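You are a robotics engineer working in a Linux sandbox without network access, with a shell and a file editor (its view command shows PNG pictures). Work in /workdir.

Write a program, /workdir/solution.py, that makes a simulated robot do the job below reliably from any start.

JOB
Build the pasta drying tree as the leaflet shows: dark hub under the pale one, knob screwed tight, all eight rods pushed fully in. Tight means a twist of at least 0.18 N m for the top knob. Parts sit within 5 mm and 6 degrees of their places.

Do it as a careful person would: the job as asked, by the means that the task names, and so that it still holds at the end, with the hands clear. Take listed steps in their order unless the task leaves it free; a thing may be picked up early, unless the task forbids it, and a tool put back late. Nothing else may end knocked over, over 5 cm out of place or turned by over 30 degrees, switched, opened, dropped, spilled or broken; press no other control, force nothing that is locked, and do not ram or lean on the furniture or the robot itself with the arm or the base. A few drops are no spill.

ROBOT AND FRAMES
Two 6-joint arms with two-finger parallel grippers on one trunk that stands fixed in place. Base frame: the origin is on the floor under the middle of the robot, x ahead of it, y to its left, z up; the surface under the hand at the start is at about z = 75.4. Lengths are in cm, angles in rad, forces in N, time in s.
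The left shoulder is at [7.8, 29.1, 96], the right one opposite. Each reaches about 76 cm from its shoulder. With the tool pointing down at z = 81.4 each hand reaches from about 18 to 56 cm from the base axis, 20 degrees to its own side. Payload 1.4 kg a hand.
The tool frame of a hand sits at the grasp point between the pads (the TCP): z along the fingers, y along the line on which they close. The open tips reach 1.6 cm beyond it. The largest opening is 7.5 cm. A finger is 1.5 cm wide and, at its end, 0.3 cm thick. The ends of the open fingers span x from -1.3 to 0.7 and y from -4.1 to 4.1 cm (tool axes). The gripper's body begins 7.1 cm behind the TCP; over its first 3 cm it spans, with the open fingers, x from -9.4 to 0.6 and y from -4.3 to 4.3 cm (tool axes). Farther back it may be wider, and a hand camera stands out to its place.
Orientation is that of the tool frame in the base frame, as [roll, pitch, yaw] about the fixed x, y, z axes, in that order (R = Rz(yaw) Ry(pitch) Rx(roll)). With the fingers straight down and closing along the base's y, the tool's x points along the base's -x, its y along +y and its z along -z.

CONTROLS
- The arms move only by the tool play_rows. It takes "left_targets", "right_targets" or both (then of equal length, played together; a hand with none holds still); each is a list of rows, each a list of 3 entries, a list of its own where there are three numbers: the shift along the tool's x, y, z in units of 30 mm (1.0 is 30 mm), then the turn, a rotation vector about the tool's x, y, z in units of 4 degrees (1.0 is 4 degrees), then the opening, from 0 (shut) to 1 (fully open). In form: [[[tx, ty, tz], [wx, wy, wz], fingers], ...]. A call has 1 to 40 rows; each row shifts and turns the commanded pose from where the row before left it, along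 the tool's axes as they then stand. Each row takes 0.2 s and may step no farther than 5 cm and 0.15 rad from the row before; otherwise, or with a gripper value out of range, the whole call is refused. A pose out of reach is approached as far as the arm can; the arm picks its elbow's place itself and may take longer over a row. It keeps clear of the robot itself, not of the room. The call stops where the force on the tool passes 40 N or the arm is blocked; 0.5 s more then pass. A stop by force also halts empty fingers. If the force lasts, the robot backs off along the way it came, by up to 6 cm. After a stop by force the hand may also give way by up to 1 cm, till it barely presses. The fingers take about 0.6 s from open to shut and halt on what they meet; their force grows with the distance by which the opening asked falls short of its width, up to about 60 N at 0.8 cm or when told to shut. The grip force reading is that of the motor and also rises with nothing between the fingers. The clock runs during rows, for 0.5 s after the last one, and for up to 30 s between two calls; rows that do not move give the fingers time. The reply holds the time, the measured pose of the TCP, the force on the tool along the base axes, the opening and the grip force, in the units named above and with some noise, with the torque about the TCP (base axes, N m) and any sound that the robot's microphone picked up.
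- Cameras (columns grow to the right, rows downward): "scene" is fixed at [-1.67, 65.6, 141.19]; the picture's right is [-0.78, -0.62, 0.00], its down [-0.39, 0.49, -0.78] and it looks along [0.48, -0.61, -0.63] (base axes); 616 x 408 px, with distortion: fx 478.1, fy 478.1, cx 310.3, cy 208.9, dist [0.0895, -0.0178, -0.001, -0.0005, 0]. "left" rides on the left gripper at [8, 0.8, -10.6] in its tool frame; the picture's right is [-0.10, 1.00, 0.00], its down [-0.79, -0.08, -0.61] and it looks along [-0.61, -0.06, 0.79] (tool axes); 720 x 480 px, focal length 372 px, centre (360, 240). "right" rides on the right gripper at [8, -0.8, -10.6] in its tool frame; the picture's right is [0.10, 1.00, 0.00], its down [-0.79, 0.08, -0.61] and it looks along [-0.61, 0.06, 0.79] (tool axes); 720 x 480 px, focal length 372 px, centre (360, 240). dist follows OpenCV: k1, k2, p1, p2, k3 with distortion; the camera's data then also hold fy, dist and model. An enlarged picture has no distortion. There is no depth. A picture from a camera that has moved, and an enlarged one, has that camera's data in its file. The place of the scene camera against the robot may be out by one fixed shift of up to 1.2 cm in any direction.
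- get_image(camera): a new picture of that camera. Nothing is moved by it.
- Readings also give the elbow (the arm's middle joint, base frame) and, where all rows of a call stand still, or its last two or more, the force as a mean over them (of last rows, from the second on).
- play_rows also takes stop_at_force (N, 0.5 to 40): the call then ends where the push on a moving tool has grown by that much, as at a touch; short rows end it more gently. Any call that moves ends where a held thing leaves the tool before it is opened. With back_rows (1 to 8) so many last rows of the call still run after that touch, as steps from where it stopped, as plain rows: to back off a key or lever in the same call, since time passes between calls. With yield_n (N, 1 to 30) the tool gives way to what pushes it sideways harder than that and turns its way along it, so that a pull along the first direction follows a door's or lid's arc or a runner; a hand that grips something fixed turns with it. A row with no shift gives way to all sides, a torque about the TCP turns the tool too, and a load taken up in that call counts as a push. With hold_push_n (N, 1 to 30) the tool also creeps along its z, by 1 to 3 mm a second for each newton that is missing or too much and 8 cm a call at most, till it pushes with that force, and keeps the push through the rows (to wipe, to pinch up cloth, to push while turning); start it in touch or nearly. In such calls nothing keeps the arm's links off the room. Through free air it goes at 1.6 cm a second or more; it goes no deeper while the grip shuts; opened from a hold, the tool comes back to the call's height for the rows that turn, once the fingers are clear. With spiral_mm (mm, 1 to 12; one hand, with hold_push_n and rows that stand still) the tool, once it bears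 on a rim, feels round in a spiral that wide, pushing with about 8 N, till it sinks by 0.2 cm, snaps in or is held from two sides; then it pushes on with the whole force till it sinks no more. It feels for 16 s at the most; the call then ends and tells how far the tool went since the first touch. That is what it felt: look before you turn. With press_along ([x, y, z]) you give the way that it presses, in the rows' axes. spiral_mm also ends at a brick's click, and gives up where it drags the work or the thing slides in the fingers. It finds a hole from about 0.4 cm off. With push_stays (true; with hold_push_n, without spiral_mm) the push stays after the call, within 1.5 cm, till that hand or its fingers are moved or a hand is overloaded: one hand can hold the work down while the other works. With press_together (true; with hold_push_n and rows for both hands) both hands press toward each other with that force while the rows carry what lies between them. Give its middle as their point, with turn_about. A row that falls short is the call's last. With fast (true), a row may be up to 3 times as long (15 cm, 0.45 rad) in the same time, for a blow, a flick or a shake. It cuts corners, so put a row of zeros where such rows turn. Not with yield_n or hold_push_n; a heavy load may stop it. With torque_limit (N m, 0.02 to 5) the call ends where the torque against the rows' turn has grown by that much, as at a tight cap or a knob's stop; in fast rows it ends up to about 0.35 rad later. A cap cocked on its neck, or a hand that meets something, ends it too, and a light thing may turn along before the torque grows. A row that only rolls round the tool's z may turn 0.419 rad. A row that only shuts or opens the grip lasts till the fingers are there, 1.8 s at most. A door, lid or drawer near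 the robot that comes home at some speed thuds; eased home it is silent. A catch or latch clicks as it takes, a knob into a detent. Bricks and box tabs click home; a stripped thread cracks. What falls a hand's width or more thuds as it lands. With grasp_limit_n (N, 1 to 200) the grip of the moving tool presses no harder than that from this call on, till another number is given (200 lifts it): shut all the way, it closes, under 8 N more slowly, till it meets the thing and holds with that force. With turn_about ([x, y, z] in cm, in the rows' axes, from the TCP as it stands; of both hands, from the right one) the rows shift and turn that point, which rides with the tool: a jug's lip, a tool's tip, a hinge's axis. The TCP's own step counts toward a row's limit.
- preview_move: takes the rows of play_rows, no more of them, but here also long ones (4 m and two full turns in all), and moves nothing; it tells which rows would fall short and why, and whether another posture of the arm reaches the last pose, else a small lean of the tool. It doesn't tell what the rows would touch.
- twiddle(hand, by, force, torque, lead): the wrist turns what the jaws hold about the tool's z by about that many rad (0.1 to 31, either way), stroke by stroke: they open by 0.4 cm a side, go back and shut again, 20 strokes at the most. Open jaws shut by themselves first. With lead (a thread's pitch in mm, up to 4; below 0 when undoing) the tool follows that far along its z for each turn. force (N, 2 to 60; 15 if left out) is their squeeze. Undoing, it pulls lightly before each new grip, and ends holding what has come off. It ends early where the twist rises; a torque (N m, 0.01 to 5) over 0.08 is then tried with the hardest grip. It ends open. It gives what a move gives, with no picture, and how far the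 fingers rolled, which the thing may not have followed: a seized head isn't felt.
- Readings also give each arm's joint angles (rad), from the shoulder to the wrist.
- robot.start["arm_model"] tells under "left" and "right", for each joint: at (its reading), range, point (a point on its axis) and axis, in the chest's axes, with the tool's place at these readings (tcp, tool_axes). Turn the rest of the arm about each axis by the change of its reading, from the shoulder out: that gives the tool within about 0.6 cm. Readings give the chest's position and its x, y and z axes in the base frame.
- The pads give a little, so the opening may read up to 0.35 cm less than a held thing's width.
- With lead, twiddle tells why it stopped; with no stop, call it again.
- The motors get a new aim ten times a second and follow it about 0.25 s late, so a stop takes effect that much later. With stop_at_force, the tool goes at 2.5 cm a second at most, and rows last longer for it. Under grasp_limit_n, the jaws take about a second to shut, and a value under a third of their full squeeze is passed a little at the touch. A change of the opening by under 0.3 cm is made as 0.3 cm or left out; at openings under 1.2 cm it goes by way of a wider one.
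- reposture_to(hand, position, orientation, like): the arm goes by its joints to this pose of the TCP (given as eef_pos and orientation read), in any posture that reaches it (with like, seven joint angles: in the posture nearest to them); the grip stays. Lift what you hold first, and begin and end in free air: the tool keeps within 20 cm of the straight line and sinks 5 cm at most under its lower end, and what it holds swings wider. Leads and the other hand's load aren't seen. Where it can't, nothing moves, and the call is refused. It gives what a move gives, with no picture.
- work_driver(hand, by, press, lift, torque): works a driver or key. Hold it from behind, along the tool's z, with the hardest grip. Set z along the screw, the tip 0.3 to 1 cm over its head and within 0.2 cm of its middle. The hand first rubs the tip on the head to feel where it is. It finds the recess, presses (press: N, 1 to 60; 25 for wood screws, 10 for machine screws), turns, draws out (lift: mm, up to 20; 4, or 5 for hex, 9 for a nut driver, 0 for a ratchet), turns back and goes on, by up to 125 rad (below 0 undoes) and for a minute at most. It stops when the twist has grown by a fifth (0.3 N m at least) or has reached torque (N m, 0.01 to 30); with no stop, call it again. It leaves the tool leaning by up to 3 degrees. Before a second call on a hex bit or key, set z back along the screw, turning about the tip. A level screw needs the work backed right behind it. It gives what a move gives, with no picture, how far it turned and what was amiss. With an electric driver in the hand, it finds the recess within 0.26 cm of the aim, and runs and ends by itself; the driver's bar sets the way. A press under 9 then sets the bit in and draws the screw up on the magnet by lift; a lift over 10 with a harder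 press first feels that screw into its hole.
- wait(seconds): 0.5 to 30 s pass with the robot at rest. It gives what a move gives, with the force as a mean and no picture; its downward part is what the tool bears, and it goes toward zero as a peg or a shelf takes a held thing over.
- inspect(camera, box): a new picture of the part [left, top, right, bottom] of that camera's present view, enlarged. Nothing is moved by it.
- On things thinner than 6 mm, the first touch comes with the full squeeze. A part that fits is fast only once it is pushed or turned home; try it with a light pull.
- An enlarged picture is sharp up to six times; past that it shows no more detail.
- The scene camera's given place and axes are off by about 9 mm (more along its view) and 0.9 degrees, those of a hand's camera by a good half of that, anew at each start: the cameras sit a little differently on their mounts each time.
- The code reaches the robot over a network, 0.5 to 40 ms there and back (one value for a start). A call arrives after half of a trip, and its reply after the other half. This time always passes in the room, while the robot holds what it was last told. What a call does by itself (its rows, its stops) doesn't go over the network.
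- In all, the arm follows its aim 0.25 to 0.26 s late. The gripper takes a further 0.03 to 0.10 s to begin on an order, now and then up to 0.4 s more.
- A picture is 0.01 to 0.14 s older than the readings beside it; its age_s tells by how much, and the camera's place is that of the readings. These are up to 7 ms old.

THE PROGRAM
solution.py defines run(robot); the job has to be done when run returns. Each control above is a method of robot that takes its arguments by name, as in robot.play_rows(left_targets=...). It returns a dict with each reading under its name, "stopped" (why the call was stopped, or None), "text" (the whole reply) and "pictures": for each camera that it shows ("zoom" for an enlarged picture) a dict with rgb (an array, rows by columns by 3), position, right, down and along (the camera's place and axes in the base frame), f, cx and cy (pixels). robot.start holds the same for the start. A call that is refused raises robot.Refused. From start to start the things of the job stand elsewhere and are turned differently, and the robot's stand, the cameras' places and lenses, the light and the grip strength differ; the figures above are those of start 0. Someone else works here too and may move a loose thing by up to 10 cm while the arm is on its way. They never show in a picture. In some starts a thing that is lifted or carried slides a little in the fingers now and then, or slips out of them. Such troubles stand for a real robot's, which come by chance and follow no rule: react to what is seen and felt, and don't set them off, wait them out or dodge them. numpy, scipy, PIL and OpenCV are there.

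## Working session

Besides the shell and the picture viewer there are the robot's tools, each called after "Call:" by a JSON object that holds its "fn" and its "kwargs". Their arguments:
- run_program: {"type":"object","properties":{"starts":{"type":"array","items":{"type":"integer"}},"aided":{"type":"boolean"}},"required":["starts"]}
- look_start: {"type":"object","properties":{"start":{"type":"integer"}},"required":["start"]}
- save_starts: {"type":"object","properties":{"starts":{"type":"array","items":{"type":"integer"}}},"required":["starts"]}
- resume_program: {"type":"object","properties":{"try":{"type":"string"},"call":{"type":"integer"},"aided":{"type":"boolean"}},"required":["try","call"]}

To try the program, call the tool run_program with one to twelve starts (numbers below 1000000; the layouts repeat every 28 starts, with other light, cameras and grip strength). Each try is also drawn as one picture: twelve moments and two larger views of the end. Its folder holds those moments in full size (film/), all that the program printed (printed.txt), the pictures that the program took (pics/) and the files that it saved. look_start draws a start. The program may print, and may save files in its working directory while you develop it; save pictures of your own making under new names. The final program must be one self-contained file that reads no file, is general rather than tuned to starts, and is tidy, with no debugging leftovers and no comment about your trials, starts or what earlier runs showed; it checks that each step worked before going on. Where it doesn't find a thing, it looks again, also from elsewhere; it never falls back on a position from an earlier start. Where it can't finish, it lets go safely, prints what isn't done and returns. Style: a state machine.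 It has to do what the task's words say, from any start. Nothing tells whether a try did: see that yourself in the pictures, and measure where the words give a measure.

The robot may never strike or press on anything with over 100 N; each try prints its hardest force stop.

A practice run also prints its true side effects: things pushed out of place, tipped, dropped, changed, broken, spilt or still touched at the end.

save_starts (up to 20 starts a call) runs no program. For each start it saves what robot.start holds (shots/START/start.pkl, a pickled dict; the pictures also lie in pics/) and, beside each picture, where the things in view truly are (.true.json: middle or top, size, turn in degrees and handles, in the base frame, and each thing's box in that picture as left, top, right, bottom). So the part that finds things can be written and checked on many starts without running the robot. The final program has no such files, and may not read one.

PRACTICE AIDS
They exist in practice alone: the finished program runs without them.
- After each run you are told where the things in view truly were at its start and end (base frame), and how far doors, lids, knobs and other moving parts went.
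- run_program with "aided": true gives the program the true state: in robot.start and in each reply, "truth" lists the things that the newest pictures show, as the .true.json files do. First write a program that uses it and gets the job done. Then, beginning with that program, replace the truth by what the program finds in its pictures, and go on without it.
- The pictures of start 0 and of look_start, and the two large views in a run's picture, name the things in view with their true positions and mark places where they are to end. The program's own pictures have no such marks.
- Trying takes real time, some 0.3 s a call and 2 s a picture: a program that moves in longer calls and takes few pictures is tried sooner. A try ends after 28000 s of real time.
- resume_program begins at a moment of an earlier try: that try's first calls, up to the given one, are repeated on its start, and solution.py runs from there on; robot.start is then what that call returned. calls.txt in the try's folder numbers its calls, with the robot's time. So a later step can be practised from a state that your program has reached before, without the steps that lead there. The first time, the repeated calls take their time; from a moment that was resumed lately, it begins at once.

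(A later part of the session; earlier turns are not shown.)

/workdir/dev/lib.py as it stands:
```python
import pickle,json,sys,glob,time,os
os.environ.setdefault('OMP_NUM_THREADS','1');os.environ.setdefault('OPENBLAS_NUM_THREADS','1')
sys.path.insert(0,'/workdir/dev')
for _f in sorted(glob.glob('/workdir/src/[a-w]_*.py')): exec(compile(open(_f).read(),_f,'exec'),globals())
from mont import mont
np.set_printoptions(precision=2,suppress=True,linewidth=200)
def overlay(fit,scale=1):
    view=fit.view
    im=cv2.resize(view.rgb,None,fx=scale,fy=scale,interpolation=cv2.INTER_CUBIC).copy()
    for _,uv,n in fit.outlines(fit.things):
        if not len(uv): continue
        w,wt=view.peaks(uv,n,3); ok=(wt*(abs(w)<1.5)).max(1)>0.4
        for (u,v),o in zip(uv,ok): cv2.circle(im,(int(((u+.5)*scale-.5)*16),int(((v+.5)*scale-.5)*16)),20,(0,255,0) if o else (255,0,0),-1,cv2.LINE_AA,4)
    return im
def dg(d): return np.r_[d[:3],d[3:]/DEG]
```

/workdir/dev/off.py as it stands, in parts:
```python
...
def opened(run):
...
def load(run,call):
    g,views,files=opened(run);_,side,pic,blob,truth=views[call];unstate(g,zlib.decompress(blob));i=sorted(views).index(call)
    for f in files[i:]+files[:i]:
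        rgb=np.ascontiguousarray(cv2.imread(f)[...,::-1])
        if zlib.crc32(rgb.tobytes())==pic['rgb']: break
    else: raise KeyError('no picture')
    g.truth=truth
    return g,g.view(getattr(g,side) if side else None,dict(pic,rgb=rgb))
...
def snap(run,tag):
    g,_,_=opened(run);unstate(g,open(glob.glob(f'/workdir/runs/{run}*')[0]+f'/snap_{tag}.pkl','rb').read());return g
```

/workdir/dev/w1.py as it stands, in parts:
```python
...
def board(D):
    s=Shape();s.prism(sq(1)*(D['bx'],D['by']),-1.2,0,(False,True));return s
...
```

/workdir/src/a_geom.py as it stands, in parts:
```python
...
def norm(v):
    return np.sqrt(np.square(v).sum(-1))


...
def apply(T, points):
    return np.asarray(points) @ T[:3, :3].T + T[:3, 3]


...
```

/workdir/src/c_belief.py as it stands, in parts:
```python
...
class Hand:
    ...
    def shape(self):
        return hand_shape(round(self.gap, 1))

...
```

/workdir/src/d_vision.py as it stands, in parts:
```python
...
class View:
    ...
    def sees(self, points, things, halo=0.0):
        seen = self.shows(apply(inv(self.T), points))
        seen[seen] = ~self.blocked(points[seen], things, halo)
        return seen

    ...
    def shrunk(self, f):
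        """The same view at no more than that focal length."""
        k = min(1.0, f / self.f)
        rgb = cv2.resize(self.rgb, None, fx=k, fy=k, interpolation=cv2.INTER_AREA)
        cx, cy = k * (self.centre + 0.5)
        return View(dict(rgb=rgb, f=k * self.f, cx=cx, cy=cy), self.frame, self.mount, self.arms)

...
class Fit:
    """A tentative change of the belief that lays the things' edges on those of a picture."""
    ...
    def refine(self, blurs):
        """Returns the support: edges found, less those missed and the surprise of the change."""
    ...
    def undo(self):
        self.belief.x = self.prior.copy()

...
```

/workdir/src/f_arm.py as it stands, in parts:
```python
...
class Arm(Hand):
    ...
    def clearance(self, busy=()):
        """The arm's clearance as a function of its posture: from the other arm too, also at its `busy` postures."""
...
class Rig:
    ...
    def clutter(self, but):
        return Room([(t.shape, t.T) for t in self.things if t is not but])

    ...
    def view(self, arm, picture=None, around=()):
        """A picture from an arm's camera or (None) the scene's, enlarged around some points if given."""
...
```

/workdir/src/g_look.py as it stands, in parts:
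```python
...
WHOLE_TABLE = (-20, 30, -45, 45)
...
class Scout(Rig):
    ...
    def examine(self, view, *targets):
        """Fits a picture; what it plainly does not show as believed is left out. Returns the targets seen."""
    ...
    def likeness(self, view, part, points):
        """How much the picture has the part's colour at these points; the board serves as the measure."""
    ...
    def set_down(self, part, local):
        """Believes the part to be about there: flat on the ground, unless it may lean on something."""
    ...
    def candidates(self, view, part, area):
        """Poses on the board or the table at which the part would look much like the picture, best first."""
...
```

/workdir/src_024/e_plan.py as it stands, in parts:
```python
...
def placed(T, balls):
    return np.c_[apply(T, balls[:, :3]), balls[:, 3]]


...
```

View /tmp/a.jpg

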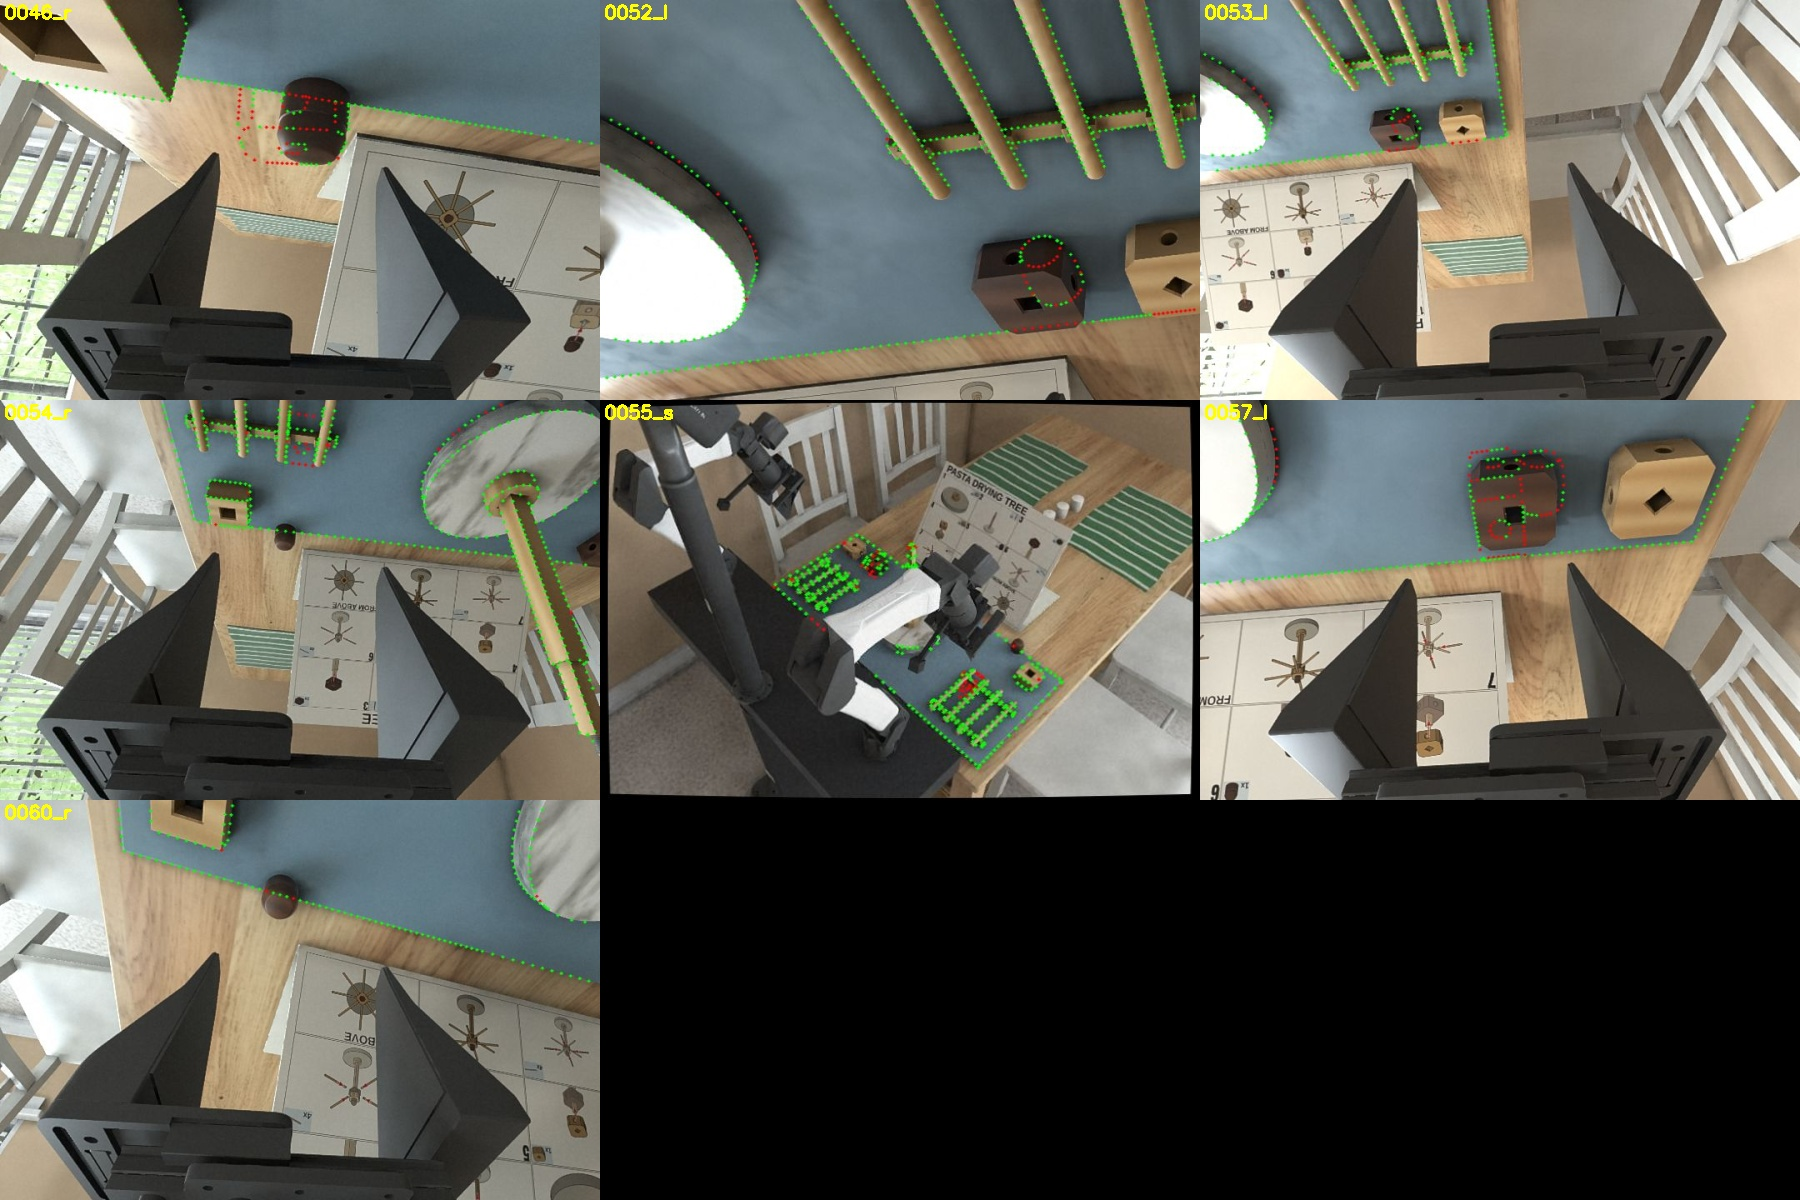

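```bash
cd /workdir && for s in 56 58 60 64 67 72 73 80 82 83; do echo $s; awk '/^== LOCATE/{exit} /^> spot/' runs/025_start$s/printed.txt | sed 's/\[ */[/g; s/ *\]/]/g; s/  */ /g'| cut -c1-70 | tr '\n' ';'; echo; done
```

```text
56
> spot base True [47.67 7.96 78.81] z[0. 0. 1.];> spot dark hub False ;> spot dark hub True [56.3 30.98 77.84] z[0. 0. 1.];> spot pale hub False ;> spot pale hub True [56.32 40.41 77.85] z[0. -0. 1.];> spot knob True [49.08 -9.45 77.94] z[-0. 0. 1.];
58
> spot base True [43.13 -7.43 78.9] z[-0. -0. 1.];> spot dark hub False ;> spot dark hub True [52.4 15.43 77.95] z[-0. -0. 1.];> spot pale hub False ;> spot pale hub True [52.52 24.9 77.96] z[-0. 0. 1.];> spot knob True [59.8 -27.26 77.14] z[-0.07 0.99 0.1];
60
> spot base True [38.1 -2.41 78.83] z[-0. -0. 1.];> spot dark hub False ;> spot dark hub True [47.02 20.65 77.87] z[0. -0. 1.];> spot pale hub False ;> spot pale hub True [47.03 30.12 77.88] z[0. -0. 1.];> spot knob True [55.29 -25.46 76.83] z[-0.99 0.15 -0.01];
64
> spot base True [38.65 -2.17 78.91] z[-0. -0. 1.];> spot dark hub False ;> spot dark hub True [47.66 20.77 77.97] z[-0. 0. 1.];> spot pale hub True [34.57 -34.04 78.95] z[0.01 1. -0.03];> spot knob True [56.47 -28.79 76.86] z[0. -0. 1.];
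67
> spot base True [38.09 -7.03 78.91] z[-0. -0. 1.];> spot dark hub True [55.55 -31.93 77.1] z[0.03 0.07 1.];> spot pale hub True [33.78 -30.77 79.08] z[0.01 1. 0.];> spot knob False ;> spot knob True [45.59 17.8 78.17] z[-1. 0.03 0.];
72
> spot base True [52.7 8. 78.89] z[0. 0. 1.];> spot dark hub False ;> spot dark hub True [61.84 30.98 77.94] z[0. 0. 1.];> spot pale hub True [47.81 3.58 81.79] z[-0.76 0.65 0.01];> spot knob True [65.1 -12.81 78.05] z[-0. -0. -1.];
73
> spot base True [41.54 2.93 78.91] z[-0. -0. 1.];> spot dark hub False ;> spot dark hub True [51.18 25.9 77.94] z[0. 0. 1.];> spot pale hub False ;> spot pale hub True [51.35 35.34 77.96] z[0. -0. 1.];> spot knob True [31.54 -36.8 76.91] z[0.04 -0.46 0.89];
80
> spot base True [58.39 2.98 78.93] z[0. -0. 1.];> spot dark hub True [67.29 26.11 77.98] z[-0. -0. 1.];> spot pale hub True [62.54 -30.15 79.33] z[-0.02 1. -0.];> spot knob True [45.42 -36.66 77.33] z[0.86 -0.44 -0.26];
82
> spot base True [38.54 2.67 78.77] z[-0.01 0. 1.];> spot dark hub False ;> spot dark hub True [47.53 25.75 77.8] z[0. 0. 1.];> spot pale hub False ;> spot pale hub True [47.54 35.17 77.81] z[0. -0. 1.];> spot knob False ;> spot knob False ;
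83
> spot base True [52.58 7.9 79.01] z[0. 0. 1.];> spot dark hub False ;> spot dark hub True [62.11 30.89 78.05] z[0. 0. 1.];> spot pale hub False ;> spot pale hub True [71.72 -35.7 78.24] z[0.76 0.65 0.];> spot knob False ;> spot knob True [68.7 -11.33 76.89] z[1. -0.04 -0.01];
```

```bash
cd /workdir && cat src/d_vision.py; cat dev/harness.py | head -80
```

```text
# ---------------------------------------------------------------- fitting the shapes' edges to pictures

SHAPE_DOUBT = spread(0.025, 0.15)
DEPTH_DOUBT = 0.003
SLIP_STEP = 0.05
SLIPS = np.arange(-90, 91) * SLIP_STEP


def given_pose(picture):
    u, _, v = np.linalg.svd(np.c_[picture["right"], picture["down"], picture["along"]])
    return pose(u @ v, picture["position"])


class View:
    """A picture from a camera that is fixed at `mount` in a frame; the arms may stand in its way."""

    def __init__(self, picture, frame, mount, arms=()):
        self.frame, self.mount, self.arms = frame, mount, arms
        self.balls = np.vstack([np.zeros((0, 4))] + [arm.balls(arm.q) for arm in arms if arm is not frame])
        self.rgb, self.f = picture["rgb"], picture["f"]
        self.centre = np.array([picture["cx"], picture["cy"]]) - 0.5
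        self.size = np.array(self.rgb.shape[1::-1])
        if "dist" in picture:
            K = np.array([[self.f, 0, self.centre[0]], [0, self.f, self.centre[1]], [0, 0, 1]])
            self.rgb = cv2.undistort(self.rgb, K, np.array(picture["dist"]))

    def tone(self):
        """Brightness, warmth and greenness, on a log scale."""
        mix = np.array([[1, 1, 1], [2.5, 0, -2.5], [-1.5, 3, -1.5]], np.float32) / 3
        return cv2.GaussianBlur(np.log(self.rgb.astype(np.float32) + 25.0) @ mix.T, (0, 0), 0.8)

    @property
    def T(self):
        return self.frame.T @ self.mount

    def pixels(self, P):
        """Where points in the camera's axes fall in the picture."""
        return self.centre + self.f * P[..., :2] / np.maximum(P[..., 2:], 0.5)

    def shows(self, P):
        uv = self.pixels(P)
        return (P[..., 2] > 1) & (uv > 5).all(-1) & (uv < self.size - 6).all(-1)

    def may_show(self, thing):
        P = apply(inv(self.T) @ thing.T, np.vstack([thing.shape.corners, thing.shape.points[:1]]))
        uv = self.pixels(P)
        return P[:, 2].max() > 1 and (uv.max(0) > -100).all() and (uv.min(0) < self.size + 100).all()

    def tones(self, points):
        uv = self.pixels(apply(inv(self.T), points)).round().astype(int).clip(0, self.size - 1)
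        return self.tone[uv[:, 1], uv[:, 0]]

    def sees(self, points, things, halo=0.0):
        seen = self.shows(apply(inv(self.T), points))
        seen[seen] = ~self.blocked(points[seen], things, halo)
        return seen

    def blocked(self, points, things, halo=0.0):
        """Which of these points (base frame) the things or the arms hide; other arms count with a halo."""
        eye, hidden = self.T[:3, 3], np.zeros(len(points), bool)
        for thing in (*self.arms, *things):
            into = inv(thing.T)
            margin = 0.12 + halo * (thing is not self.frame) if thing in self.arms else -0.02
            hidden |= thing.shape.hides(apply(into, eye), apply(into, points), margin)
        rays, centres = points - eye, self.balls[:, :3] - eye
        lengths, along = np.square(rays).sum(1)[:, None], rays @ centres.T
        t = np.clip(along / lengths, 0, 1)
        squares = np.square(centres).sum(1) - 2 * t * along + t * t * lengths
        return hidden | (squares < (self.balls[:, 3] + halo) ** 2).any(1)

    def outline(self, shapes, things, gap=7.0):
        """For each (shape, pose): its edge points in sight (own frame), their pixels and their normals."""
        into, found = inv(self.T), []
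        for shape, T in shapes:
            M = into @ T
            eye = inv(M)[:3, 3]
            points, tangents = shape.edges(eye, gap / self.f)
            keep = self.shows(apply(M, points)) & ~shape.hides(eye, points, -0.02)
            found.append((M, points[keep], tangents[keep], apply(T, points[keep])))
        hidden = self.blocked(np.vstack([np.zeros((0, 3))] + [f[3] for f in found]), things)
        out = []
        for (M, points, tangents, _), gone in zip(found, np.split(hidden, np.cumsum([len(f[1]) for f in found], dtype=int))):
            P, t = apply(M, points[~gone]), tangents[~gone] @ M[:3, :3].T
            along = t[:, :2] * P[:, 2:] - P[:, :2] * t[:, 2:]
            out.append((points[~gone], self.pixels(P), along[:, ::-1] * (1, -1) / (norm(along)[:, None] + 1e-9)))
        return out

    def slopes(self, uv, normals, reach):
        """How steeply the picture changes across each sample, at each offset within reach."""
        across, total = np.arange(-reach - 2, reach + 3)[None, :, None] * normals[:, None], 0
        for s in (-3.0, -1.5, 0.0, 1.5, 3.0):
            cells = ((uv + s * normals[:, ::-1] * (1, -1))[:, None] + across).astype(np.float32)
            total = total + cv2.remap(self.tone, cells, None, cv2.INTER_CUBIC, borderMode=cv2.BORDER_REPLICATE)
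        return norm(total[:, 2:] - total[:, :-2]) / 10

    def grain(self):
        uv = grid(0.05, 1, 0.05, 1, 0.07) * self.size
        return np.median(self.slopes(uv, np.tile([1.0, 0.0], (len(uv), 1)), 3))

    def peaks(self, uv, normals, reach):
        """Offsets of the picture's edges across each sample, and a weight for each (zero where there is none)."""
        g = self.slopes(uv, normals, reach)
        a, b, c = g[:, :-2], g[:, 1:-1], g[:, 2:]
        top = (b >= a) & (b > c)
        where = np.arange(-reach, reach + 1) + top * 0.5 * (a - c) / np.minimum(a - 2 * b + c, -1e-9)
        floor = 0.002 + 2.3 * self.grain + 0.17 * g.max(1, keepdims=True)
        return where, top * b ** 4 / (b ** 4 + floor ** 4)

    def shrunk(self, f):
        """The same view at no more than that focal length."""
        k = min(1.0, f / self.f)
        rgb = cv2.resize(self.rgb, None, fx=k, fy=k, interpolation=cv2.INTER_AREA)
        cx, cy = k * (self.centre + 0.5)
        return View(dict(rgb=rgb, f=k * self.f, cx=cx, cy=cy), self.frame, self.mount, self.arms)

    def response(self):
        """For twelve directions, how clearly an edge runs across that direction, at half size."""
        small = cv2.resize(self.tone, None, fx=0.5, fy=0.5, interpolation=cv2.INTER_AREA)
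        gx, gy = [cv2.Sobel(small, cv2.CV_32F, *d, scale=0.125) for d in ((1, 0), (0, 1))]
        xx, xy, yy = (gx * gx).sum(2), (gx * gy).sum(2), (gy * gy).sum(2)
        maps = []
        for a in np.arange(12) * 15 * DEG:
            across = math.cos(a) ** 2 * xx + math.sin(2 * a) * xy + math.sin(a) ** 2 * yy
            e = np.maximum(3 * across - 2 * (xx + yy), 0) / (xx + yy + 0.02 ** 2)
            maps.append(cv2.GaussianBlur(e, (0, 0), 1.0) - 0.7 * cv2.GaussianBlur(e, (0, 0), 5.0))
        return np.pad(maps, ((0, 0), (1, 1), (1, 1)))

    def match(self, uv, normals, shifts):
        """How well an outline lies on the picture's edges when it is moved by each of the shifts."""
        bins = np.round(np.arctan2(normals[:, 1], normals[:, 0]) / (15 * DEG)).astype(int) % 12
        cells = np.round(uv / 2 + 0.75).astype(int) + np.round(shifts[:, None] / 2).astype(int)
        rows, columns = self.response.shape[1:]
        return self.response[bins, cells[..., 1].clip(0, rows - 1), cells[..., 0].clip(0, columns - 1)].sum(1)

    def relative(self, thing):
        """The thing's pose in the camera's axes, and its nudge there for a change of the belief."""
        M = inv(self.T) @ thing.T
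        return M, thing.slope() - carry(self.mount @ M) @ self.frame.slope()

    def drift(self, thing, point):
        """How a point of a thing slides and rolls in the picture with the belief, and where it is there."""
        M, A = self.relative(thing)
        A, P, R = carry(shift(*point)) @ A, apply(M, point), M[:3, :3]
        slide = self.f / P[2] * np.c_[np.eye(2), -P[:2] / P[2]] @ R @ A[:3]
        return np.vstack([slide, unit(P) @ R @ A[3:]]), self.pixels(P)

    def breaks(self, points, things):
        """How clearly the picture breaks off across all of some lines, step by step, and where they are in sight."""
        seen = minimum_filter1d(self.sees(points.reshape(-1, 3), things, 0.35).reshape(points.shape[:2]), 7)
        tone = cv2.remap(self.tone, self.pixels(apply(inv(self.T), points)).astype(np.float32), None, cv2.INTER_LINEAR)
        change = gaussian_filter1d(tone, 1.3, axis=1, order=1)
        change = norm(change - median_filter(change, (1, 15, 1))) + 0.001
        change, seen = np.exp((seen * np.log(change)).sum(0) / np.maximum(seen.sum(0), 1)), seen.sum(0) >= 3
        floor = 0.006 + 3 * np.percentile(change[seen], 35) if seen.any() else 1.0
        return seen * (change == maximum_filter1d(change, 7)) * change ** 2 / (change ** 2 + floor ** 2), seen

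    def shaft_end(self, thing, things):
        """A point on the clearest end of a shaft's silhouette, how much farther along the axis it shows, and the doubt of that."""
        bare, girth = thing.shape.shaft
        eye, score, ends = apply(inv(thing.T), self.T[:3, 3]), -0.3 * np.minimum(np.abs(SLIPS), 1), []
        for z, outward in bare:
            facing = max(0.0, outward * (eye[2] - z) / norm(eye[:2]))
            rim = girth[girth @ unit(eye[:2]) * (-1 if facing else 1) > 0.55 * norm(girth)]
            clarity, seen = self.breaks(apply(thing.T, np.stack([level(rim, z + outward * s) for s in SLIPS], 1)),
                                        [t for t in things if t is not thing])
            face = np.zeros(5 + round(2 * facing * girth.max() / SLIP_STEP))
            score += (clarity - 0.35 * seen - np.r_[face, np.cumsum(clarity ** 4)][:len(SLIPS)])[::outward]
            ends.append((clarity[::outward], np.r_[rim.mean(0), z]))
        best, odds = score.argmax(), np.exp(10 * (score - score.max()))
        clarity, point = max(ends, key=lambda end: end[0][best])
        doubt = math.sqrt(np.average((SLIPS - SLIPS[best]) ** 2, weights=odds * (odds > 0.05)))
        return (point, SLIPS[best], doubt) if clarity[best] > 0.4 and doubt < 0.6 else None


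class Fit:
    """A tentative change of the belief that lays the things' edges on those of a picture."""

    def __init__(self, belief, view, things, others=()):
        self.belief, self.view = belief, view
        self.things, self.others = [[t for t in some if view.may_show(t)] for some in (things, others)]
        self.prior = belief.x.copy()
        self.found, self.sought, self.cost, self.gain = {}, {}, 0.0, None

    def share(self, thing):
        return self.found.get(thing, 0.0) / max(self.sought.get(thing, 0), 1)

    @property
    def overall(self):
        return sum(self.found.values()) / max(sum(self.sought.values()), 1)

    @property
    def clean(self):
        return self.overall > 0.8 and all(self.share(t) > 0.7 for t, count in self.sought.items() if count > 25)

    def outlines(self, things):
        return self.view.outline([(t.shape, t.T) for t in things], self.things + self.others)

    def evidence(self, thing, samples, blur):
        """Normal equations for the thing's nudge against the camera, no surer than the shapes are."""
        (points, uv, normals, where, weight), view = samples, self.view
        M, A = view.relative(thing)
        P = apply(M, points)
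        scale = view.f / P[:, 2:]
        miss = where - ((view.pixels(P) - uv) * normals).sum(1)[:, None]
        width = np.hypot(blur, 0.02 * scale)
        w = weight * np.exp(-0.5 * (miss / width) ** 2)
        w /= (w.sum(1, keepdims=True) + 0.25) * (1.5 * width) ** 2
        self.found[thing] = (weight * (np.abs(miss) < np.hypot(1.2, 0.04 * scale))).max(1).sum()
        self.sought[thing] = len(points)
        pull = scale * np.c_[normals, -(normals * P[:, :2]).sum(1) / P[:, 2]] @ M[:3, :3]
        middle = points.mean(0)
        J = np.c_[pull, cross(points - middle, pull)]
        H, g = (J * w.sum(1, keepdims=True)).T @ J, J.T @ (w * miss).sum(1)
        depth = DEPTH_DOUBT * np.r_[P.mean(0) @ M[:3, :3], 0, 0, 0]
        soften = np.linalg.inv(np.eye(6) + H @ (np.diag(SHAPE_DOUBT ** 2) + np.outer(depth, depth)))
        return carry(shift(*middle)) @ A, soften @ H, soften @ g

    def refine(self, blurs):
        """Returns the support: edges found, less those missed and the surprise of the change."""
        belief = self.belief
        for blur in blurs:
            self.found, self.sought, self.gain = {}, {}, None
            sets = [(thing, (points, uv, normals, *self.view.peaks(uv, normals, int(2.5 * blur + 3))))
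                    for thing, (points, uv, normals) in zip(self.things, self.outlines(self.things)) if len(points) > 3]
            for _ in range(3 if sets else 0):
                A, H, g = zip(*[self.evidence(thing, samples, blur) for thing, samples in sets])
                A, H, g = np.vstack(A), block_diag(*H), np.concatenate(g)
                spill = belief.cov @ A.T
                weigh = np.linalg.inv(np.eye(len(g)) + H @ A @ spill)
                pull = weigh @ (g + H @ A @ (belief.x - self.prior))
                belief.x = self.prior + spill @ pull
                self.cost, self.gain = pull @ A @ spill @ pull, (spill, weigh @ H)
        return sum(self.found.values()) - 0.25 * sum(self.sought.values()) - 0.5 * self.cost

    def guesses(self, movers, count):
        """Beliefs under which the movers, slid and rolled across the picture, lie well on its edges."""
        belief, view, out = self.belief, self.view, []
        outlines = self.outlines(movers)
        lead, (points, _, _) = max(zip(movers, outlines), key=lambda pair: len(pair[1][0]))
        uv, normals = [np.vstack([o[k] for o in outlines]) for k in (1, 2)]
        if len(points) < 6:
            return out
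        uv, normals = uv[::1 + len(uv) // 250], normals[::1 + len(uv) // 250]
        J, pivot = view.drift(lead, points.mean(0))
        S = J @ belief.cov @ J.T + np.diag([4.0, 4.0, 1e-5])
        reach = np.minimum(3 * np.sqrt(np.diag(S)), (130, 130, 0.3))
        axes = [np.arange(-(r // 2), r // 2 + 1) * 2 for r in reach[:2]]
        shifts = np.stack(np.meshgrid(*axes), -1).reshape(-1, 2)
        step = 5.0 / norm(uv - pivot).mean()
        for roll in np.arange(-(reach[2] // step), reach[2] // step + 1) * step:
            R = rz(roll)[:2, :2]
            tries = level(shifts, roll)
            score = view.match(pivot + (uv - pivot) @ R.T, normals @ R.T, shifts)
            score = (score - 0.15 * (tries @ np.linalg.inv(S) * tries).sum(1)).reshape(len(axes[1]), -1)
            tops = np.flatnonzero(score >= cv2.dilate(score, np.ones((5, 5))))
            out += [(score.flat[i], tries[i]) for i in tops[np.argsort(-score.flat[tops])[:count]]]
        out.sort(key=lambda guess: -guess[0])
        apart = [d for score, d in out[:count] if score > 0.5 * out[0][0] and (norm(d[:2]) > 5 or d[2])]
        return [belief.x + belief.cov @ J.T @ np.linalg.solve(S, d) for d in apart]

    def shakes(self, movers, count):
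        """Beliefs drawn at random under which the movers keep their place in the picture."""
        belief, points = self.belief, [apply(t.T, o[0]) for t, o in zip(movers, self.outlines(movers))]
        lead = max(zip(movers, points), key=lambda pair: len(pair[1]))[0]
        if sum(map(len, points)) < 6:
            return []
        J, _ = self.view.drift(lead, apply(inv(lead.T), np.vstack(points).mean(0)))
        values, vectors = np.linalg.eigh(belief.cov)
        draws = belief.rng.normal(size=(count, len(values))) * np.sqrt(values.clip(0)) @ vectors.T
        undo = np.linalg.solve(J @ belief.cov @ J.T + np.diag([25.0, 25.0, 1e-4]), J @ belief.cov)
        return list(belief.x + draws - draws @ J.T @ undo)

    def search(self, *groups, count=3, rounds=0):
        """Refines from the best first guesses for each group of things in turn, and anew while much is missed."""
        def best_of(starts, blurs):
            results = []
            for self.belief.x in starts:
                results.append((self.refine(blurs), self.belief.x))
            self.belief.x = max(results, key=lambda result: result[0])[1]

        best = (-np.inf, None)
        for k in range(1 + rounds):
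            for movers in groups:
                best_of([self.belief.x] + self.guesses(movers, count) + self.shakes(movers, 5 * (k > 0)), (6, 3.5, 2))
            best = max(best, (self.refine((2, 1.2, 1)), self.belief.x), key=lambda result: result[0])
            self.belief.x = best[1]
            if self.clean:
                break
        return self.refine((1,))

    def undo(self):
        self.belief.x = self.prior.copy()

    def anew(self):
        self.undo()
        return Fit(self.belief, self.view, self.things)

    def commit(self):
        if self.gain is not None:
            spill, weigh = self.gain
            cov = self.belief.cov - spill @ weigh @ spill.T
            self.belief.cov = (cov + cov.T) / 2


def true_mount(side, picture):
    """Where the camera really sits on the hand, from the outline of the open fingers."""
    belief = Belief()
    camera, fingers = Frame(belief, "camera"), Frame(belief, "fingers", open_fingers_shape())
    camera.put(None, camera_mount(side), 0.5, 0.3)
    fingers.put(None, np.eye(4), 0, 0)
    fit, results = Fit(belief, View(picture, camera, np.eye(4)), [fingers]), []
    for depth in (-0.7, 0.0, 0.7):
        belief.x = fit.prior + depth * (np.arange(12) == 2)
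        results.append((fit.search([fingers]), camera.T))
    return max(results, key=lambda result: result[0])[1]


# ---- development harness (never part of the final program)
import zlib, pickle, time, os, sys, glob, traceback
np.set_printoptions(precision=2,suppress=True,linewidth=220)
def dg(d): return np.r_[d[:3],d[3:]/DEG]
LOG=[];CALLS=[0];T0=time.time()
def overlay(view,things):
    im=view.rgb.copy()
    for _,uv,n in view.outline([(t.shape,t.T) for t in things],things):
        if not len(uv): continue
        w,wt=view.peaks(uv,n,3); ok=(wt*(abs(w)<1.5)).max(1)>0.4
        for (u,v),o in zip(uv,ok): cv2.circle(im,(int(u*16),int(v*16)),20,(0,255,0) if o else (255,0,0),-1,cv2.LINE_AA,4)
    return im
class Tap:
    def __init__(s,robot): s.robot=robot;s.start=robot.start;s.Refused=robot.Refused;s.truth={t['name']:t for t in robot.start.get('truth') or []}
    def __getattr__(s,name):
        f=getattr(s.robot,name)
        def g(**k):
            CALLS[0]+=1
            r=f(**k);s.last=r
            if r.get('truth'): s.all=r['truth'];s.truth.update({t['name']:t for t in r['truth']})
            return r
        return g
def extra(r): return ' | '.join(l for l in r['text'].split('\n') if l and not l.startswith(('left_','right_','chest','clock','left joints','right joints')))
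_call=Rig.call
def call(self,control,**k):
    st=_call(self,control,**k);r=self.reply
    for a in self.arms:
        if a.side+'_targets' in k or k.get('hand')==a.side or control=='wait':
            n=len(k.get(a.side+'_targets',[]))
            print(f"  #{CALLS[0]} t{r['clock']:.1f} {a.side[0].upper()} {control[:4]} n{n} p{a.T[:3,3]} F{a.reading('ft_force')} M{a.reading('torque')} g{a.gap} {float(a.reading('gripper_force')):.0f}",{x:y for x,y in k.items() if not x.endswith('targets') and control!='reposture_to'} or '',r['stopped'] or '',extra(r))
    LOG.append(dict(call=CALLS[0],control=control,args=k,reply={x:y for x,y in r.items() if x!='pictures'},q=[a.q for a in self.arms],aimed=[a.aimed for a in self.arms],T=[a.T for a in self.arms]))
    return st
Rig.call=call
_examine=Scout.examine
def examine(self,view,*targets):
    before={t:inv(view.T)@t.T for t in targets};Tb=inv(self.board.T)@view.frame.T;x0=self.belief.x.copy()
    out=_examine(self,view,*targets)
    f=Fit(self.belief,view,self.things);x=self.belief.x.copy();f.refine((1,));self.belief.x=x
    name=getattr(view.frame,'side','scene')
    print(f"  #{CALLS[0]} look {name} f{view.f:.0f} hand{dg(offset(Tb,inv(self.board.T)@view.frame.T))}",' '.join(f"{t.name}:{f.found[t]:.0f}/{f.sought[t]}" for t in f.sought),'|',' '.join(f"{t.name}{'' if t in out else '(NO)'}{dg(offset(before[t],inv(view.T)@t.T))}" for t in targets))
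    cv2.imwrite(f'v{CALLS[0]:04d}_{name}.jpg',overlay(view,self.things)[...,::-1],[1,80])
    LOG.append(dict(call=CALLS[0],control='look',side=name,q=[a.q for a in self.arms],T=inv(self.board.T)@view.frame.T,things={t.name:inv(self.board.T)@t.T for t in self.things},sought={t.name:n for t,n in f.sought.items()}))
    return out
Scout.examine=examine
def frames_of(g): return [g.tripod,g.board,g.base,g.post,*g.hubs,g.knob,*g.rods]+g.arms
def state(g):
    frames=frames_of(g);ids={id(f):i for i,f in enumerate(frames)}
    def enc(v):
        if id(v) in ids: return ('@',ids[id(v)])
        if isinstance(v,(list,tuple,set)): return type(v)(enc(x) for x in v)
        if isinstance(v,dict): return {enc(k):enc(x) for k,x in v.items()}
        return v
    skip=('belief','shape','rig','robot','rests','reply','surroundings','arms','hubs','rods','parts','kind')
    return pickle.dumps(dict(x=g.belief.x,cov=g.belief.cov,calls=CALLS[0],clock=g.reply['clock'],reply={k:v for k,v in g.reply.items() if k not in('pictures','truth')},
        state=[{k:enc(v) for k,v in vars(f).items() if k not in skip and not callable(v)} for f in frames+[g]]))
def unstate(g,blob):
    d=pickle.loads(blob);frames=frames_of(g);g.belief.x,g.belief.cov=d['x'],d['cov'];CALLS[0]=d['calls'];g.reply=d['reply']
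    def dec(v):
        if isinstance(v,tuple) and len(v)==2 and isinstance(v[0],str) and v[0]=='@': return frames[v[1]]
        if isinstance(v,(list,tuple,set)): return type(v)(dec(x) for x in v)
        if isinstance(v,dict): return {dec(k):dec(x) for k,x in v.items()}
        return v
    for f,st in zip(frames+[g],d['state']): vars(f).update({k:dec(v) for k,v in st.items()})
    return d
def start_of(g): return {k:v for k,v in g.robot.start.items() if k!='truth'}
_view=Rig.view
def view(self,arm,picture=None,around=()):
    v=_view(self,arm,picture,around)
    if picture is None and isinstance(self.robot,Tap):
        if not os.path.exists('start.pkl'): pickle.dump(start_of(self),open('start.pkl','wb'))
        pic=dict(next(iter(self.robot.last['pictures'].values())));pic['rgb']=zlib.crc32(np.ascontiguousarray(pic['rgb']).tobytes())
        with open('views.pkl','ab') as f: pickle.dump((CALLS[0],arm and arm.side,pic,zlib.compress(state(self),1),self.robot.last.get('truth')),f)
    return v
Rig.view=view
def snapshot(g,tag):
    """Remembers the state as of the latest call (which must be one that returns readings)."""
    g.call('wait',seconds=0.5)
    if not os.path.exists('start.pkl'): pickle.dump(start_of(g),open('start.pkl','wb'))
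    open(f'snap_{tag}.pkl','wb').write(state(g));print(f'SNAP {tag} call {CALLS[0]} clock {g.reply["clock"]}')
def restore(cls,robot,run,tag):
```

```bash
cd /workdir/dev && cat > t31.py <<'E'
from off import *
import sys,time
TRUE={'dark hub':'dark hub','pale hub':'pale hub','knob':'top knob'}
def sightings(self, view, part, area=WHOLE_TABLE):
    part.anchor, tried, out = None, [], []
    others, room = self.things, self.clutter(part)
    middle = apply(self.board.T, (np.mean(area[:2]), np.mean(area[2:]), 0))
    coarse = view if area is WHOLE_TABLE else view.shrunk(13 * norm(middle - view.T[:3, 3]))
    for T in self.candidates(coarse, part, area):
        place = apply(T, part.kind.middle)
        near = [R for p, R in tried if norm(place - p) < 2]
        if len(tried) > 19: break
        if len(near) > 11 or sum(R[2] @ T[2, :3] > 0.9 for R in near) > 3: continue
        self.set_down(part, T)
        if room.clearance(placed(part.T, part.shape.balls)) < -1.0: continue
        tried.append((place, T[:3, :3]))
        rough, fit = Fit(self.belief, coarse, [part], others), Fit(self.belief, view, [part], others)
        rough.refine((4, 2.5, 1.5)); fit.refine((2, 1.2, 1))
        merit = fit.found.get(part, 0) / (fit.sought.get(part, 0) + 5) - 0.005 * fit.cost
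        balls = placed(part.T, part.shape.balls)
        like=self.likeness(view, part, balls[:, :3]).mean()
        if room.clearance(balls) > -0.6 and like > 0.15: out.append((merit,part.T[:3,3],fit.sought.get(part,0),like))
        fit.undo()
    part.anchor=None
    return sorted(out,key=lambda o:-o[0])
for run in sys.argv[1:]:
    g,views,files=opened(run);n=0
    for call in sorted(views):
        if call>160: break
        g,v=load(run,call)
        if call<8:
            if v.frame is g.tripod: continue
            # survey views: the board is fitted only later
            g0=snap(run,min(int(f.split('_')[-1][:-4]) for f in glob.glob(f'/workdir/runs/{run}/snap_*.pkl') if not f.endswith('_0.pkl')))
        if not g.board.known or not g.truth: continue
        tr={t['name']:np.array(t['centre']) for t in g.truth}
        loose=[p for p in (*g.hubs,g.knob) if not p.fitted and p.parent not in g.arms and not p.begun]
        if call>=8:
            near=[p for p in loose if TRUE[p.name] in tr and norm(tr[TRUE[p.name]]-v.T[:3,3])<30 and v.sees(tr[TRUE[p.name]][None]+(0,0,2),[])[0]]
            if not near or n>3: continue
        n+=1
        for p in loose: p.anchor=None
        g.examine(v)
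        for p in loose:
            s=sightings(g,v,p);t=tr.get(TRUE[p.name],np.zeros(3))
            good=[o for o in s if norm(o[1]-t)<2.2];bad=[o for o in s if norm(o[1]-t)>=4]
            f=lambda o:f"{o[0][0]:.2f} n{o[0][2]} l{o[0][3]:.2f} d{norm(o[0][1]-v.T[:3,3]):.0f}" if o else '-'
            if good or bad and bad[0][0]>0.45: print(run[4:],call,f'f{v.f:.0f}',p.name,'| true',f(good),'| false',f(bad),bad[0][1].round(0) if bad else '',flush=True)
E
(python3 t31.py 025_start56 025_start58 025_start60 025_start64 025_start67 > /tmp/o1 2>&1 &  python3 t31.py 025_start72 025_start73 025_start80 025_start82 025_start83 > /tmp/o2 2>&1; wait); cat /tmp/o1 /tmp/o2
```

```text
start56 6 f372 dark hub | true 0.76 n36 l0.63 d51 | false 0.41 n52 l0.50 d48 [53. 31. 79.]
start56 6 f372 pale hub | true 0.69 n31 l0.47 d52 | false 0.52 n58 l0.21 d40 [42. 32. 79.]
start56 6 f372 knob | true 0.68 n11 l0.45 d62 | false 0.60 n19 l0.60 d50 [54. 30. 78.]
start56 7 f372 pale hub | true - | false 0.48 n48 l0.20 d41 [ 43. -24.  79.]
start56 7 f372 knob | true 0.69 n15 l0.63 d50 | false - 
start56 54 f372 dark hub | true 0.87 n102 l0.59 d18 | false 0.40 n118 l0.25 d13 [51. 32. 79.]
start56 54 f372 pale hub | true 0.88 n128 l0.60 d21 | false 0.50 n43 l0.35 d30 [68. 35. 78.]
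start56 54 f372 knob | true - | false 0.63 n39 l0.60 d16 [54. 32. 78.]
start56 58 f372 pale hub | true 0.91 n129 l0.44 d17 | false - 
start58 6 f372 dark hub | true 0.76 n43 l0.68 d49 | false 0.39 n54 l0.37 d44 [48. 18. 79.]
start58 6 f372 pale hub | true 0.80 n50 l0.58 d47 | false 0.37 n42 l0.22 d37 [39. 25. 79.]
start58 6 f372 knob | true - | false 0.52 n13 l0.38 d53 [56. 13. 78.]
start58 7 f372 dark hub | true 0.28 n16 l0.77 d67 | false 0.46 n34 l0.38 d56 [ 62. -26.  77.]
start58 7 f372 knob | true 0.68 n18 l0.24 d54 | false 0.40 n8 l0.75 d67 [54. 14. 78.]
start58 45 f372 dark hub | true - | false 0.56 n35 l0.23 d65 [ 60. -32.  77.]
start58 45 f372 pale hub | true - | false 0.67 n49 l0.17 d35 [43. -2. 81.]
start58 45 f372 knob | true 0.66 n16 l0.16 d60 | false - 
start58 49 f372 pale hub | true 0.28 n63 l0.65 d6 | false 0.54 n16 l0.15 d32 [46. -3. 81.]
start60 6 f372 dark hub | true 0.76 n55 l0.77 d44 | false 0.41 n24 l0.43 d76 [ 56. -25.  77.]
start60 6 f372 pale hub | true 0.82 n55 l0.70 d43 | false 0.59 n57 l0.22 d33 [34. 30. 79.]
start60 6 f372 knob | true 0.36 n6 l0.53 d76 | false 0.53 n18 l0.45 d43 [45. 20. 78.]
start60 7 f372 pale hub | true - | false 0.46 n46 l0.21 d51 [ 57. -25.  78.]
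start60 7 f372 knob | true 0.61 n14 l0.37 d51 | false - 
start60 52 f372 dark hub | true - | false 0.54 n34 l0.18 d66 [ 55. -27.  77.]
start60 52 f372 pale hub | true - | false 0.54 n139 l0.39 d6 [45. 34. 79.]
start60 52 f372 knob | true 0.66 n14 l0.18 d65 | false - 
start60 56 f372 pale hub | true 0.29 n91 l0.60 d5 | false 0.61 n39 l0.18 d51 [20. -9. 78.]
start60 56 f372 knob | true - | false 0.61 n8 l0.38 d49 [ 40. -14.  78.]
start64 6 f372 dark hub | true 0.78 n54 l0.67 d45 | false 0.26 n53 l0.42 d41 [44. 23. 79.]
start64 6 f372 pale hub | true 0.77 n44 l0.71 d44 | false 0.44 n46 l0.17 d36 [34. 22. 79.]
start64 6 f372 knob | true - | false 0.50 n23 l0.46 d44 [46. 22. 78.]
start64 7 f372 dark hub | true - | false 0.45 n42 l0.16 d47 [ 53. -30.  78.]
start64 7 f372 pale hub | true - | false 0.54 n26 l0.19 d34 [ 35. -34.  79.]
start64 7 f372 knob | true 0.51 n18 l0.50 d50 | false - 
start64 43 f372 dark hub | true - | false 0.54 n33 l0.16 d71 [ 58. -31.  77.]
start64 43 f372 pale hub | true - | false 0.74 n186 l0.15 d5 [47. 36. 79.]
start64 43 f372 knob | true 0.57 n15 l0.17 d67 | false 0.57 n12 l0.17 d73 [ 58. -33.  77.]
start64 47 f372 pale hub | true 0.26 n120 l0.38 d6 | false 0.31 n93 l0.18 d5 [51. 32. 78.]
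start67 6 f372 dark hub | true 0.79 n48 l0.71 d46 | false 0.24 n58 l0.37 d42 [44. 19. 79.]
start67 6 f372 pale hub | true 0.76 n55 l0.67 d44 | false 0.33 n43 l0.77 d42 [45. 32. 78.]
start67 6 f372 knob | true - | false 0.56 n18 l0.43 d45 [46. 18. 78.]
start67 7 f372 dark hub | true - | false 0.57 n37 l0.31 d51 [ 56. -32.  77.]
start67 7 f372 pale hub | true - | false 0.65 n44 l0.19 d34 [ 34. -31.  79.]
start67 7 f372 knob | true 0.71 n16 l0.59 d47 | false 0.49 n9 l0.59 d64 [49. 14. 78.]
start67 46 f372 knob | true 0.80 n39 l0.63 d15 | false 0.40 n44 l0.49 d20 [ 58. -31.  77.]
start67 57 f372 dark hub | true 0.85 n84 l0.70 d23 | false - 
start67 57 f372 pale hub | true 0.82 n81 l0.78 d25 | false 0.35 n56 l0.60 d35 [64. 17. 78.]
start67 57 f372 knob | true - | false 0.46 n40 l0.43 d24 [48. 18. 78.]
start72 6 f372 dark hub | true 0.72 n33 l0.69 d55 | false 0.26 n29 l0.28 d68 [62. -9. 79.]
start72 6 f372 pale hub | true 0.70 n39 l0.62 d56 | false 0.38 n34 l0.32 d51 [58. 40. 79.]
start72 6 f372 knob | true 0.66 n13 l0.33 d72 | false 0.57 n14 l0.58 d53 [60. 30. 78.]
start72 7 f372 pale hub | true - | false 0.50 n36 l0.42 d54 [48.  4. 82.]
start72 7 f372 knob | true 0.58 n14 l0.48 d60 | false - 
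start72 53 f372 dark hub | true 0.65 n97 l0.52 d17 | false 0.39 n182 l0.38 d11 [56. 32. 79.]
start72 53 f372 pale hub | true 0.77 n114 l0.54 d19 | false 0.60 n89 l0.24 d21 [67. 33. 79.]
start72 53 f372 knob | true - | false 0.67 n42 l0.42 d14 [59. 32. 78.]
start72 57 f372 pale hub | true 0.88 n110 l0.35 d16 | false 0.45 n104 l0.59 d19 [67. 39. 77.]
start73 6 f372 dark hub | true 0.74 n53 l0.63 d47 | false 0.40 n54 l0.54 d43 [48. 26. 79.]
start73 6 f372 pale hub | true 0.75 n50 l0.64 d47 | false 0.42 n54 l0.46 d43 [48. 35. 79.]
start73 6 f372 knob | true - | false 0.54 n17 l0.54 d45 [49. 27. 78.]
start73 7 f372 dark hub | true - | false 0.46 n43 l0.49 d33 [ 31. -36.  78.]
start73 7 f372 pale hub | true - | false 0.47 n58 l0.18 d36 [ 37. -25.  79.]
start73 7 f372 knob | true 0.73 n20 l0.43 d35 | false 0.25 n19 l0.28 d33 [ 29. -35.  78.]
start73 52 f372 dark hub | true 0.74 n95 l0.52 d17 | false 0.28 n189 l0.30 d10 [44. 27. 79.]
start73 52 f372 pale hub | true 0.82 n126 l0.53 d19 | false 0.52 n97 l0.27 d21 [56. 27. 79.]
start73 52 f372 knob | true - | false 0.62 n42 l0.45 d14 [48. 26. 78.]
start73 56 f372 pale hub | true 0.88 n103 l0.40 d17 | false 0.61 n74 l0.63 d26 [61. 37. 76.]
start80 6 f372 dark hub | true 0.82 n37 l0.77 d60 | false 0.47 n37 l0.46 d55 [63. 27. 79.]
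start80 6 f372 pale hub | true 0.73 n35 l0.63 d59 | false 0.38 n35 l0.24 d58 [67. 31. 79.]
start80 6 f372 knob | true - | false 0.63 n13 l0.41 d58 [65. 27. 78.]
start80 7 f372 dark hub | true 0.77 n29 l0.76 d84 | false 0.42 n38 l0.51 d78 [65. 21. 79.]
start80 7 f372 pale hub | true - | false 0.52 n29 l0.38 d55 [ 63. -30.  79.]
start80 7 f372 knob | true 0.52 n21 l0.55 d43 | false 0.54 n13 l0.66 d80 [64. 23. 78.]
start80 55 f372 dark hub | true 0.86 n105 l0.56 d18 | false 0.33 n179 l0.36 d12 [62. 27. 79.]
start80 55 f372 pale hub | true 0.84 n133 l0.50 d20 | false 0.54 n45 l0.37 d25 [76. 30. 78.]
start80 55 f372 knob | true - | false 0.62 n39 l0.50 d15 [65. 27. 78.]
start80 59 f372 pale hub | true 0.87 n116 l0.30 d17 | false 0.49 n87 l0.57 d20 [71. 36. 77.]
start82 6 f372 dark hub | true 0.79 n54 l0.75 d43 | false 0.42 n48 l0.38 d46 [51. 24. 78.]
start82 6 f372 pale hub | true 0.77 n54 l0.68 d43 | false 0.55 n42 l0.21 d34 [35. 34. 79.]
start82 6 f372 knob | true - | false 0.58 n23 l0.54 d41 [45. 27. 78.]
start82 7 f372 pale hub | true - | false 0.48 n41 l0.18 d34 [ 34. -30.  79.]
start82 51 f372 dark hub | true 0.84 n109 l0.55 d17 | false 0.47 n125 l0.20 d10 [39. 27. 79.]
start82 51 f372 pale hub | true 0.90 n136 l0.58 d19 | false 0.47 n61 l0.30 d28 [58. 27. 78.]
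start82 51 f372 knob | true - | false 0.59 n42 l0.46 d15 [44. 27. 78.]
start82 55 f372 pale hub | true 0.90 n115 l0.49 d16 | false 0.42 n46 l0.37 d24 [56. 32. 76.]
start83 6 f372 dark hub | true 0.75 n32 l0.64 d55 | false 0.29 n46 l0.36 d50 [58. 31. 79.]
start83 6 f372 pale hub | true 0.63 n34 l0.66 d56 | false 0.67 n16 l0.58 d91 [ 71. -35.  78.]
start83 6 f372 knob | true 0.59 n11 l0.37 d74 | false 0.60 n14 l0.76 d56 [64. 29. 78.]
start83 7 f372 pale hub | true - | false 0.46 n32 l0.26 d55 [48.  3. 82.]
start83 7 f372 knob | true 0.15 n8 l0.24 d67 | false - 
start83 53 f372 dark hub | true 0.88 n112 l0.55 d16 | false 0.30 n180 l0.25 d11 [58. 33. 79.]
start83 53 f372 pale hub | true 0.82 n137 l0.53 d18 | false 0.50 n103 l0.23 d21 [67. 34. 79.]
start83 53 f372 knob | true - | false 0.58 n45 l0.59 d13 [59. 33. 78.]
start83 57 f372 pale hub | true 0.86 n108 l0.34 d17 | false 0.37 n57 l0.87 d27 [72. 45. 76.]
```

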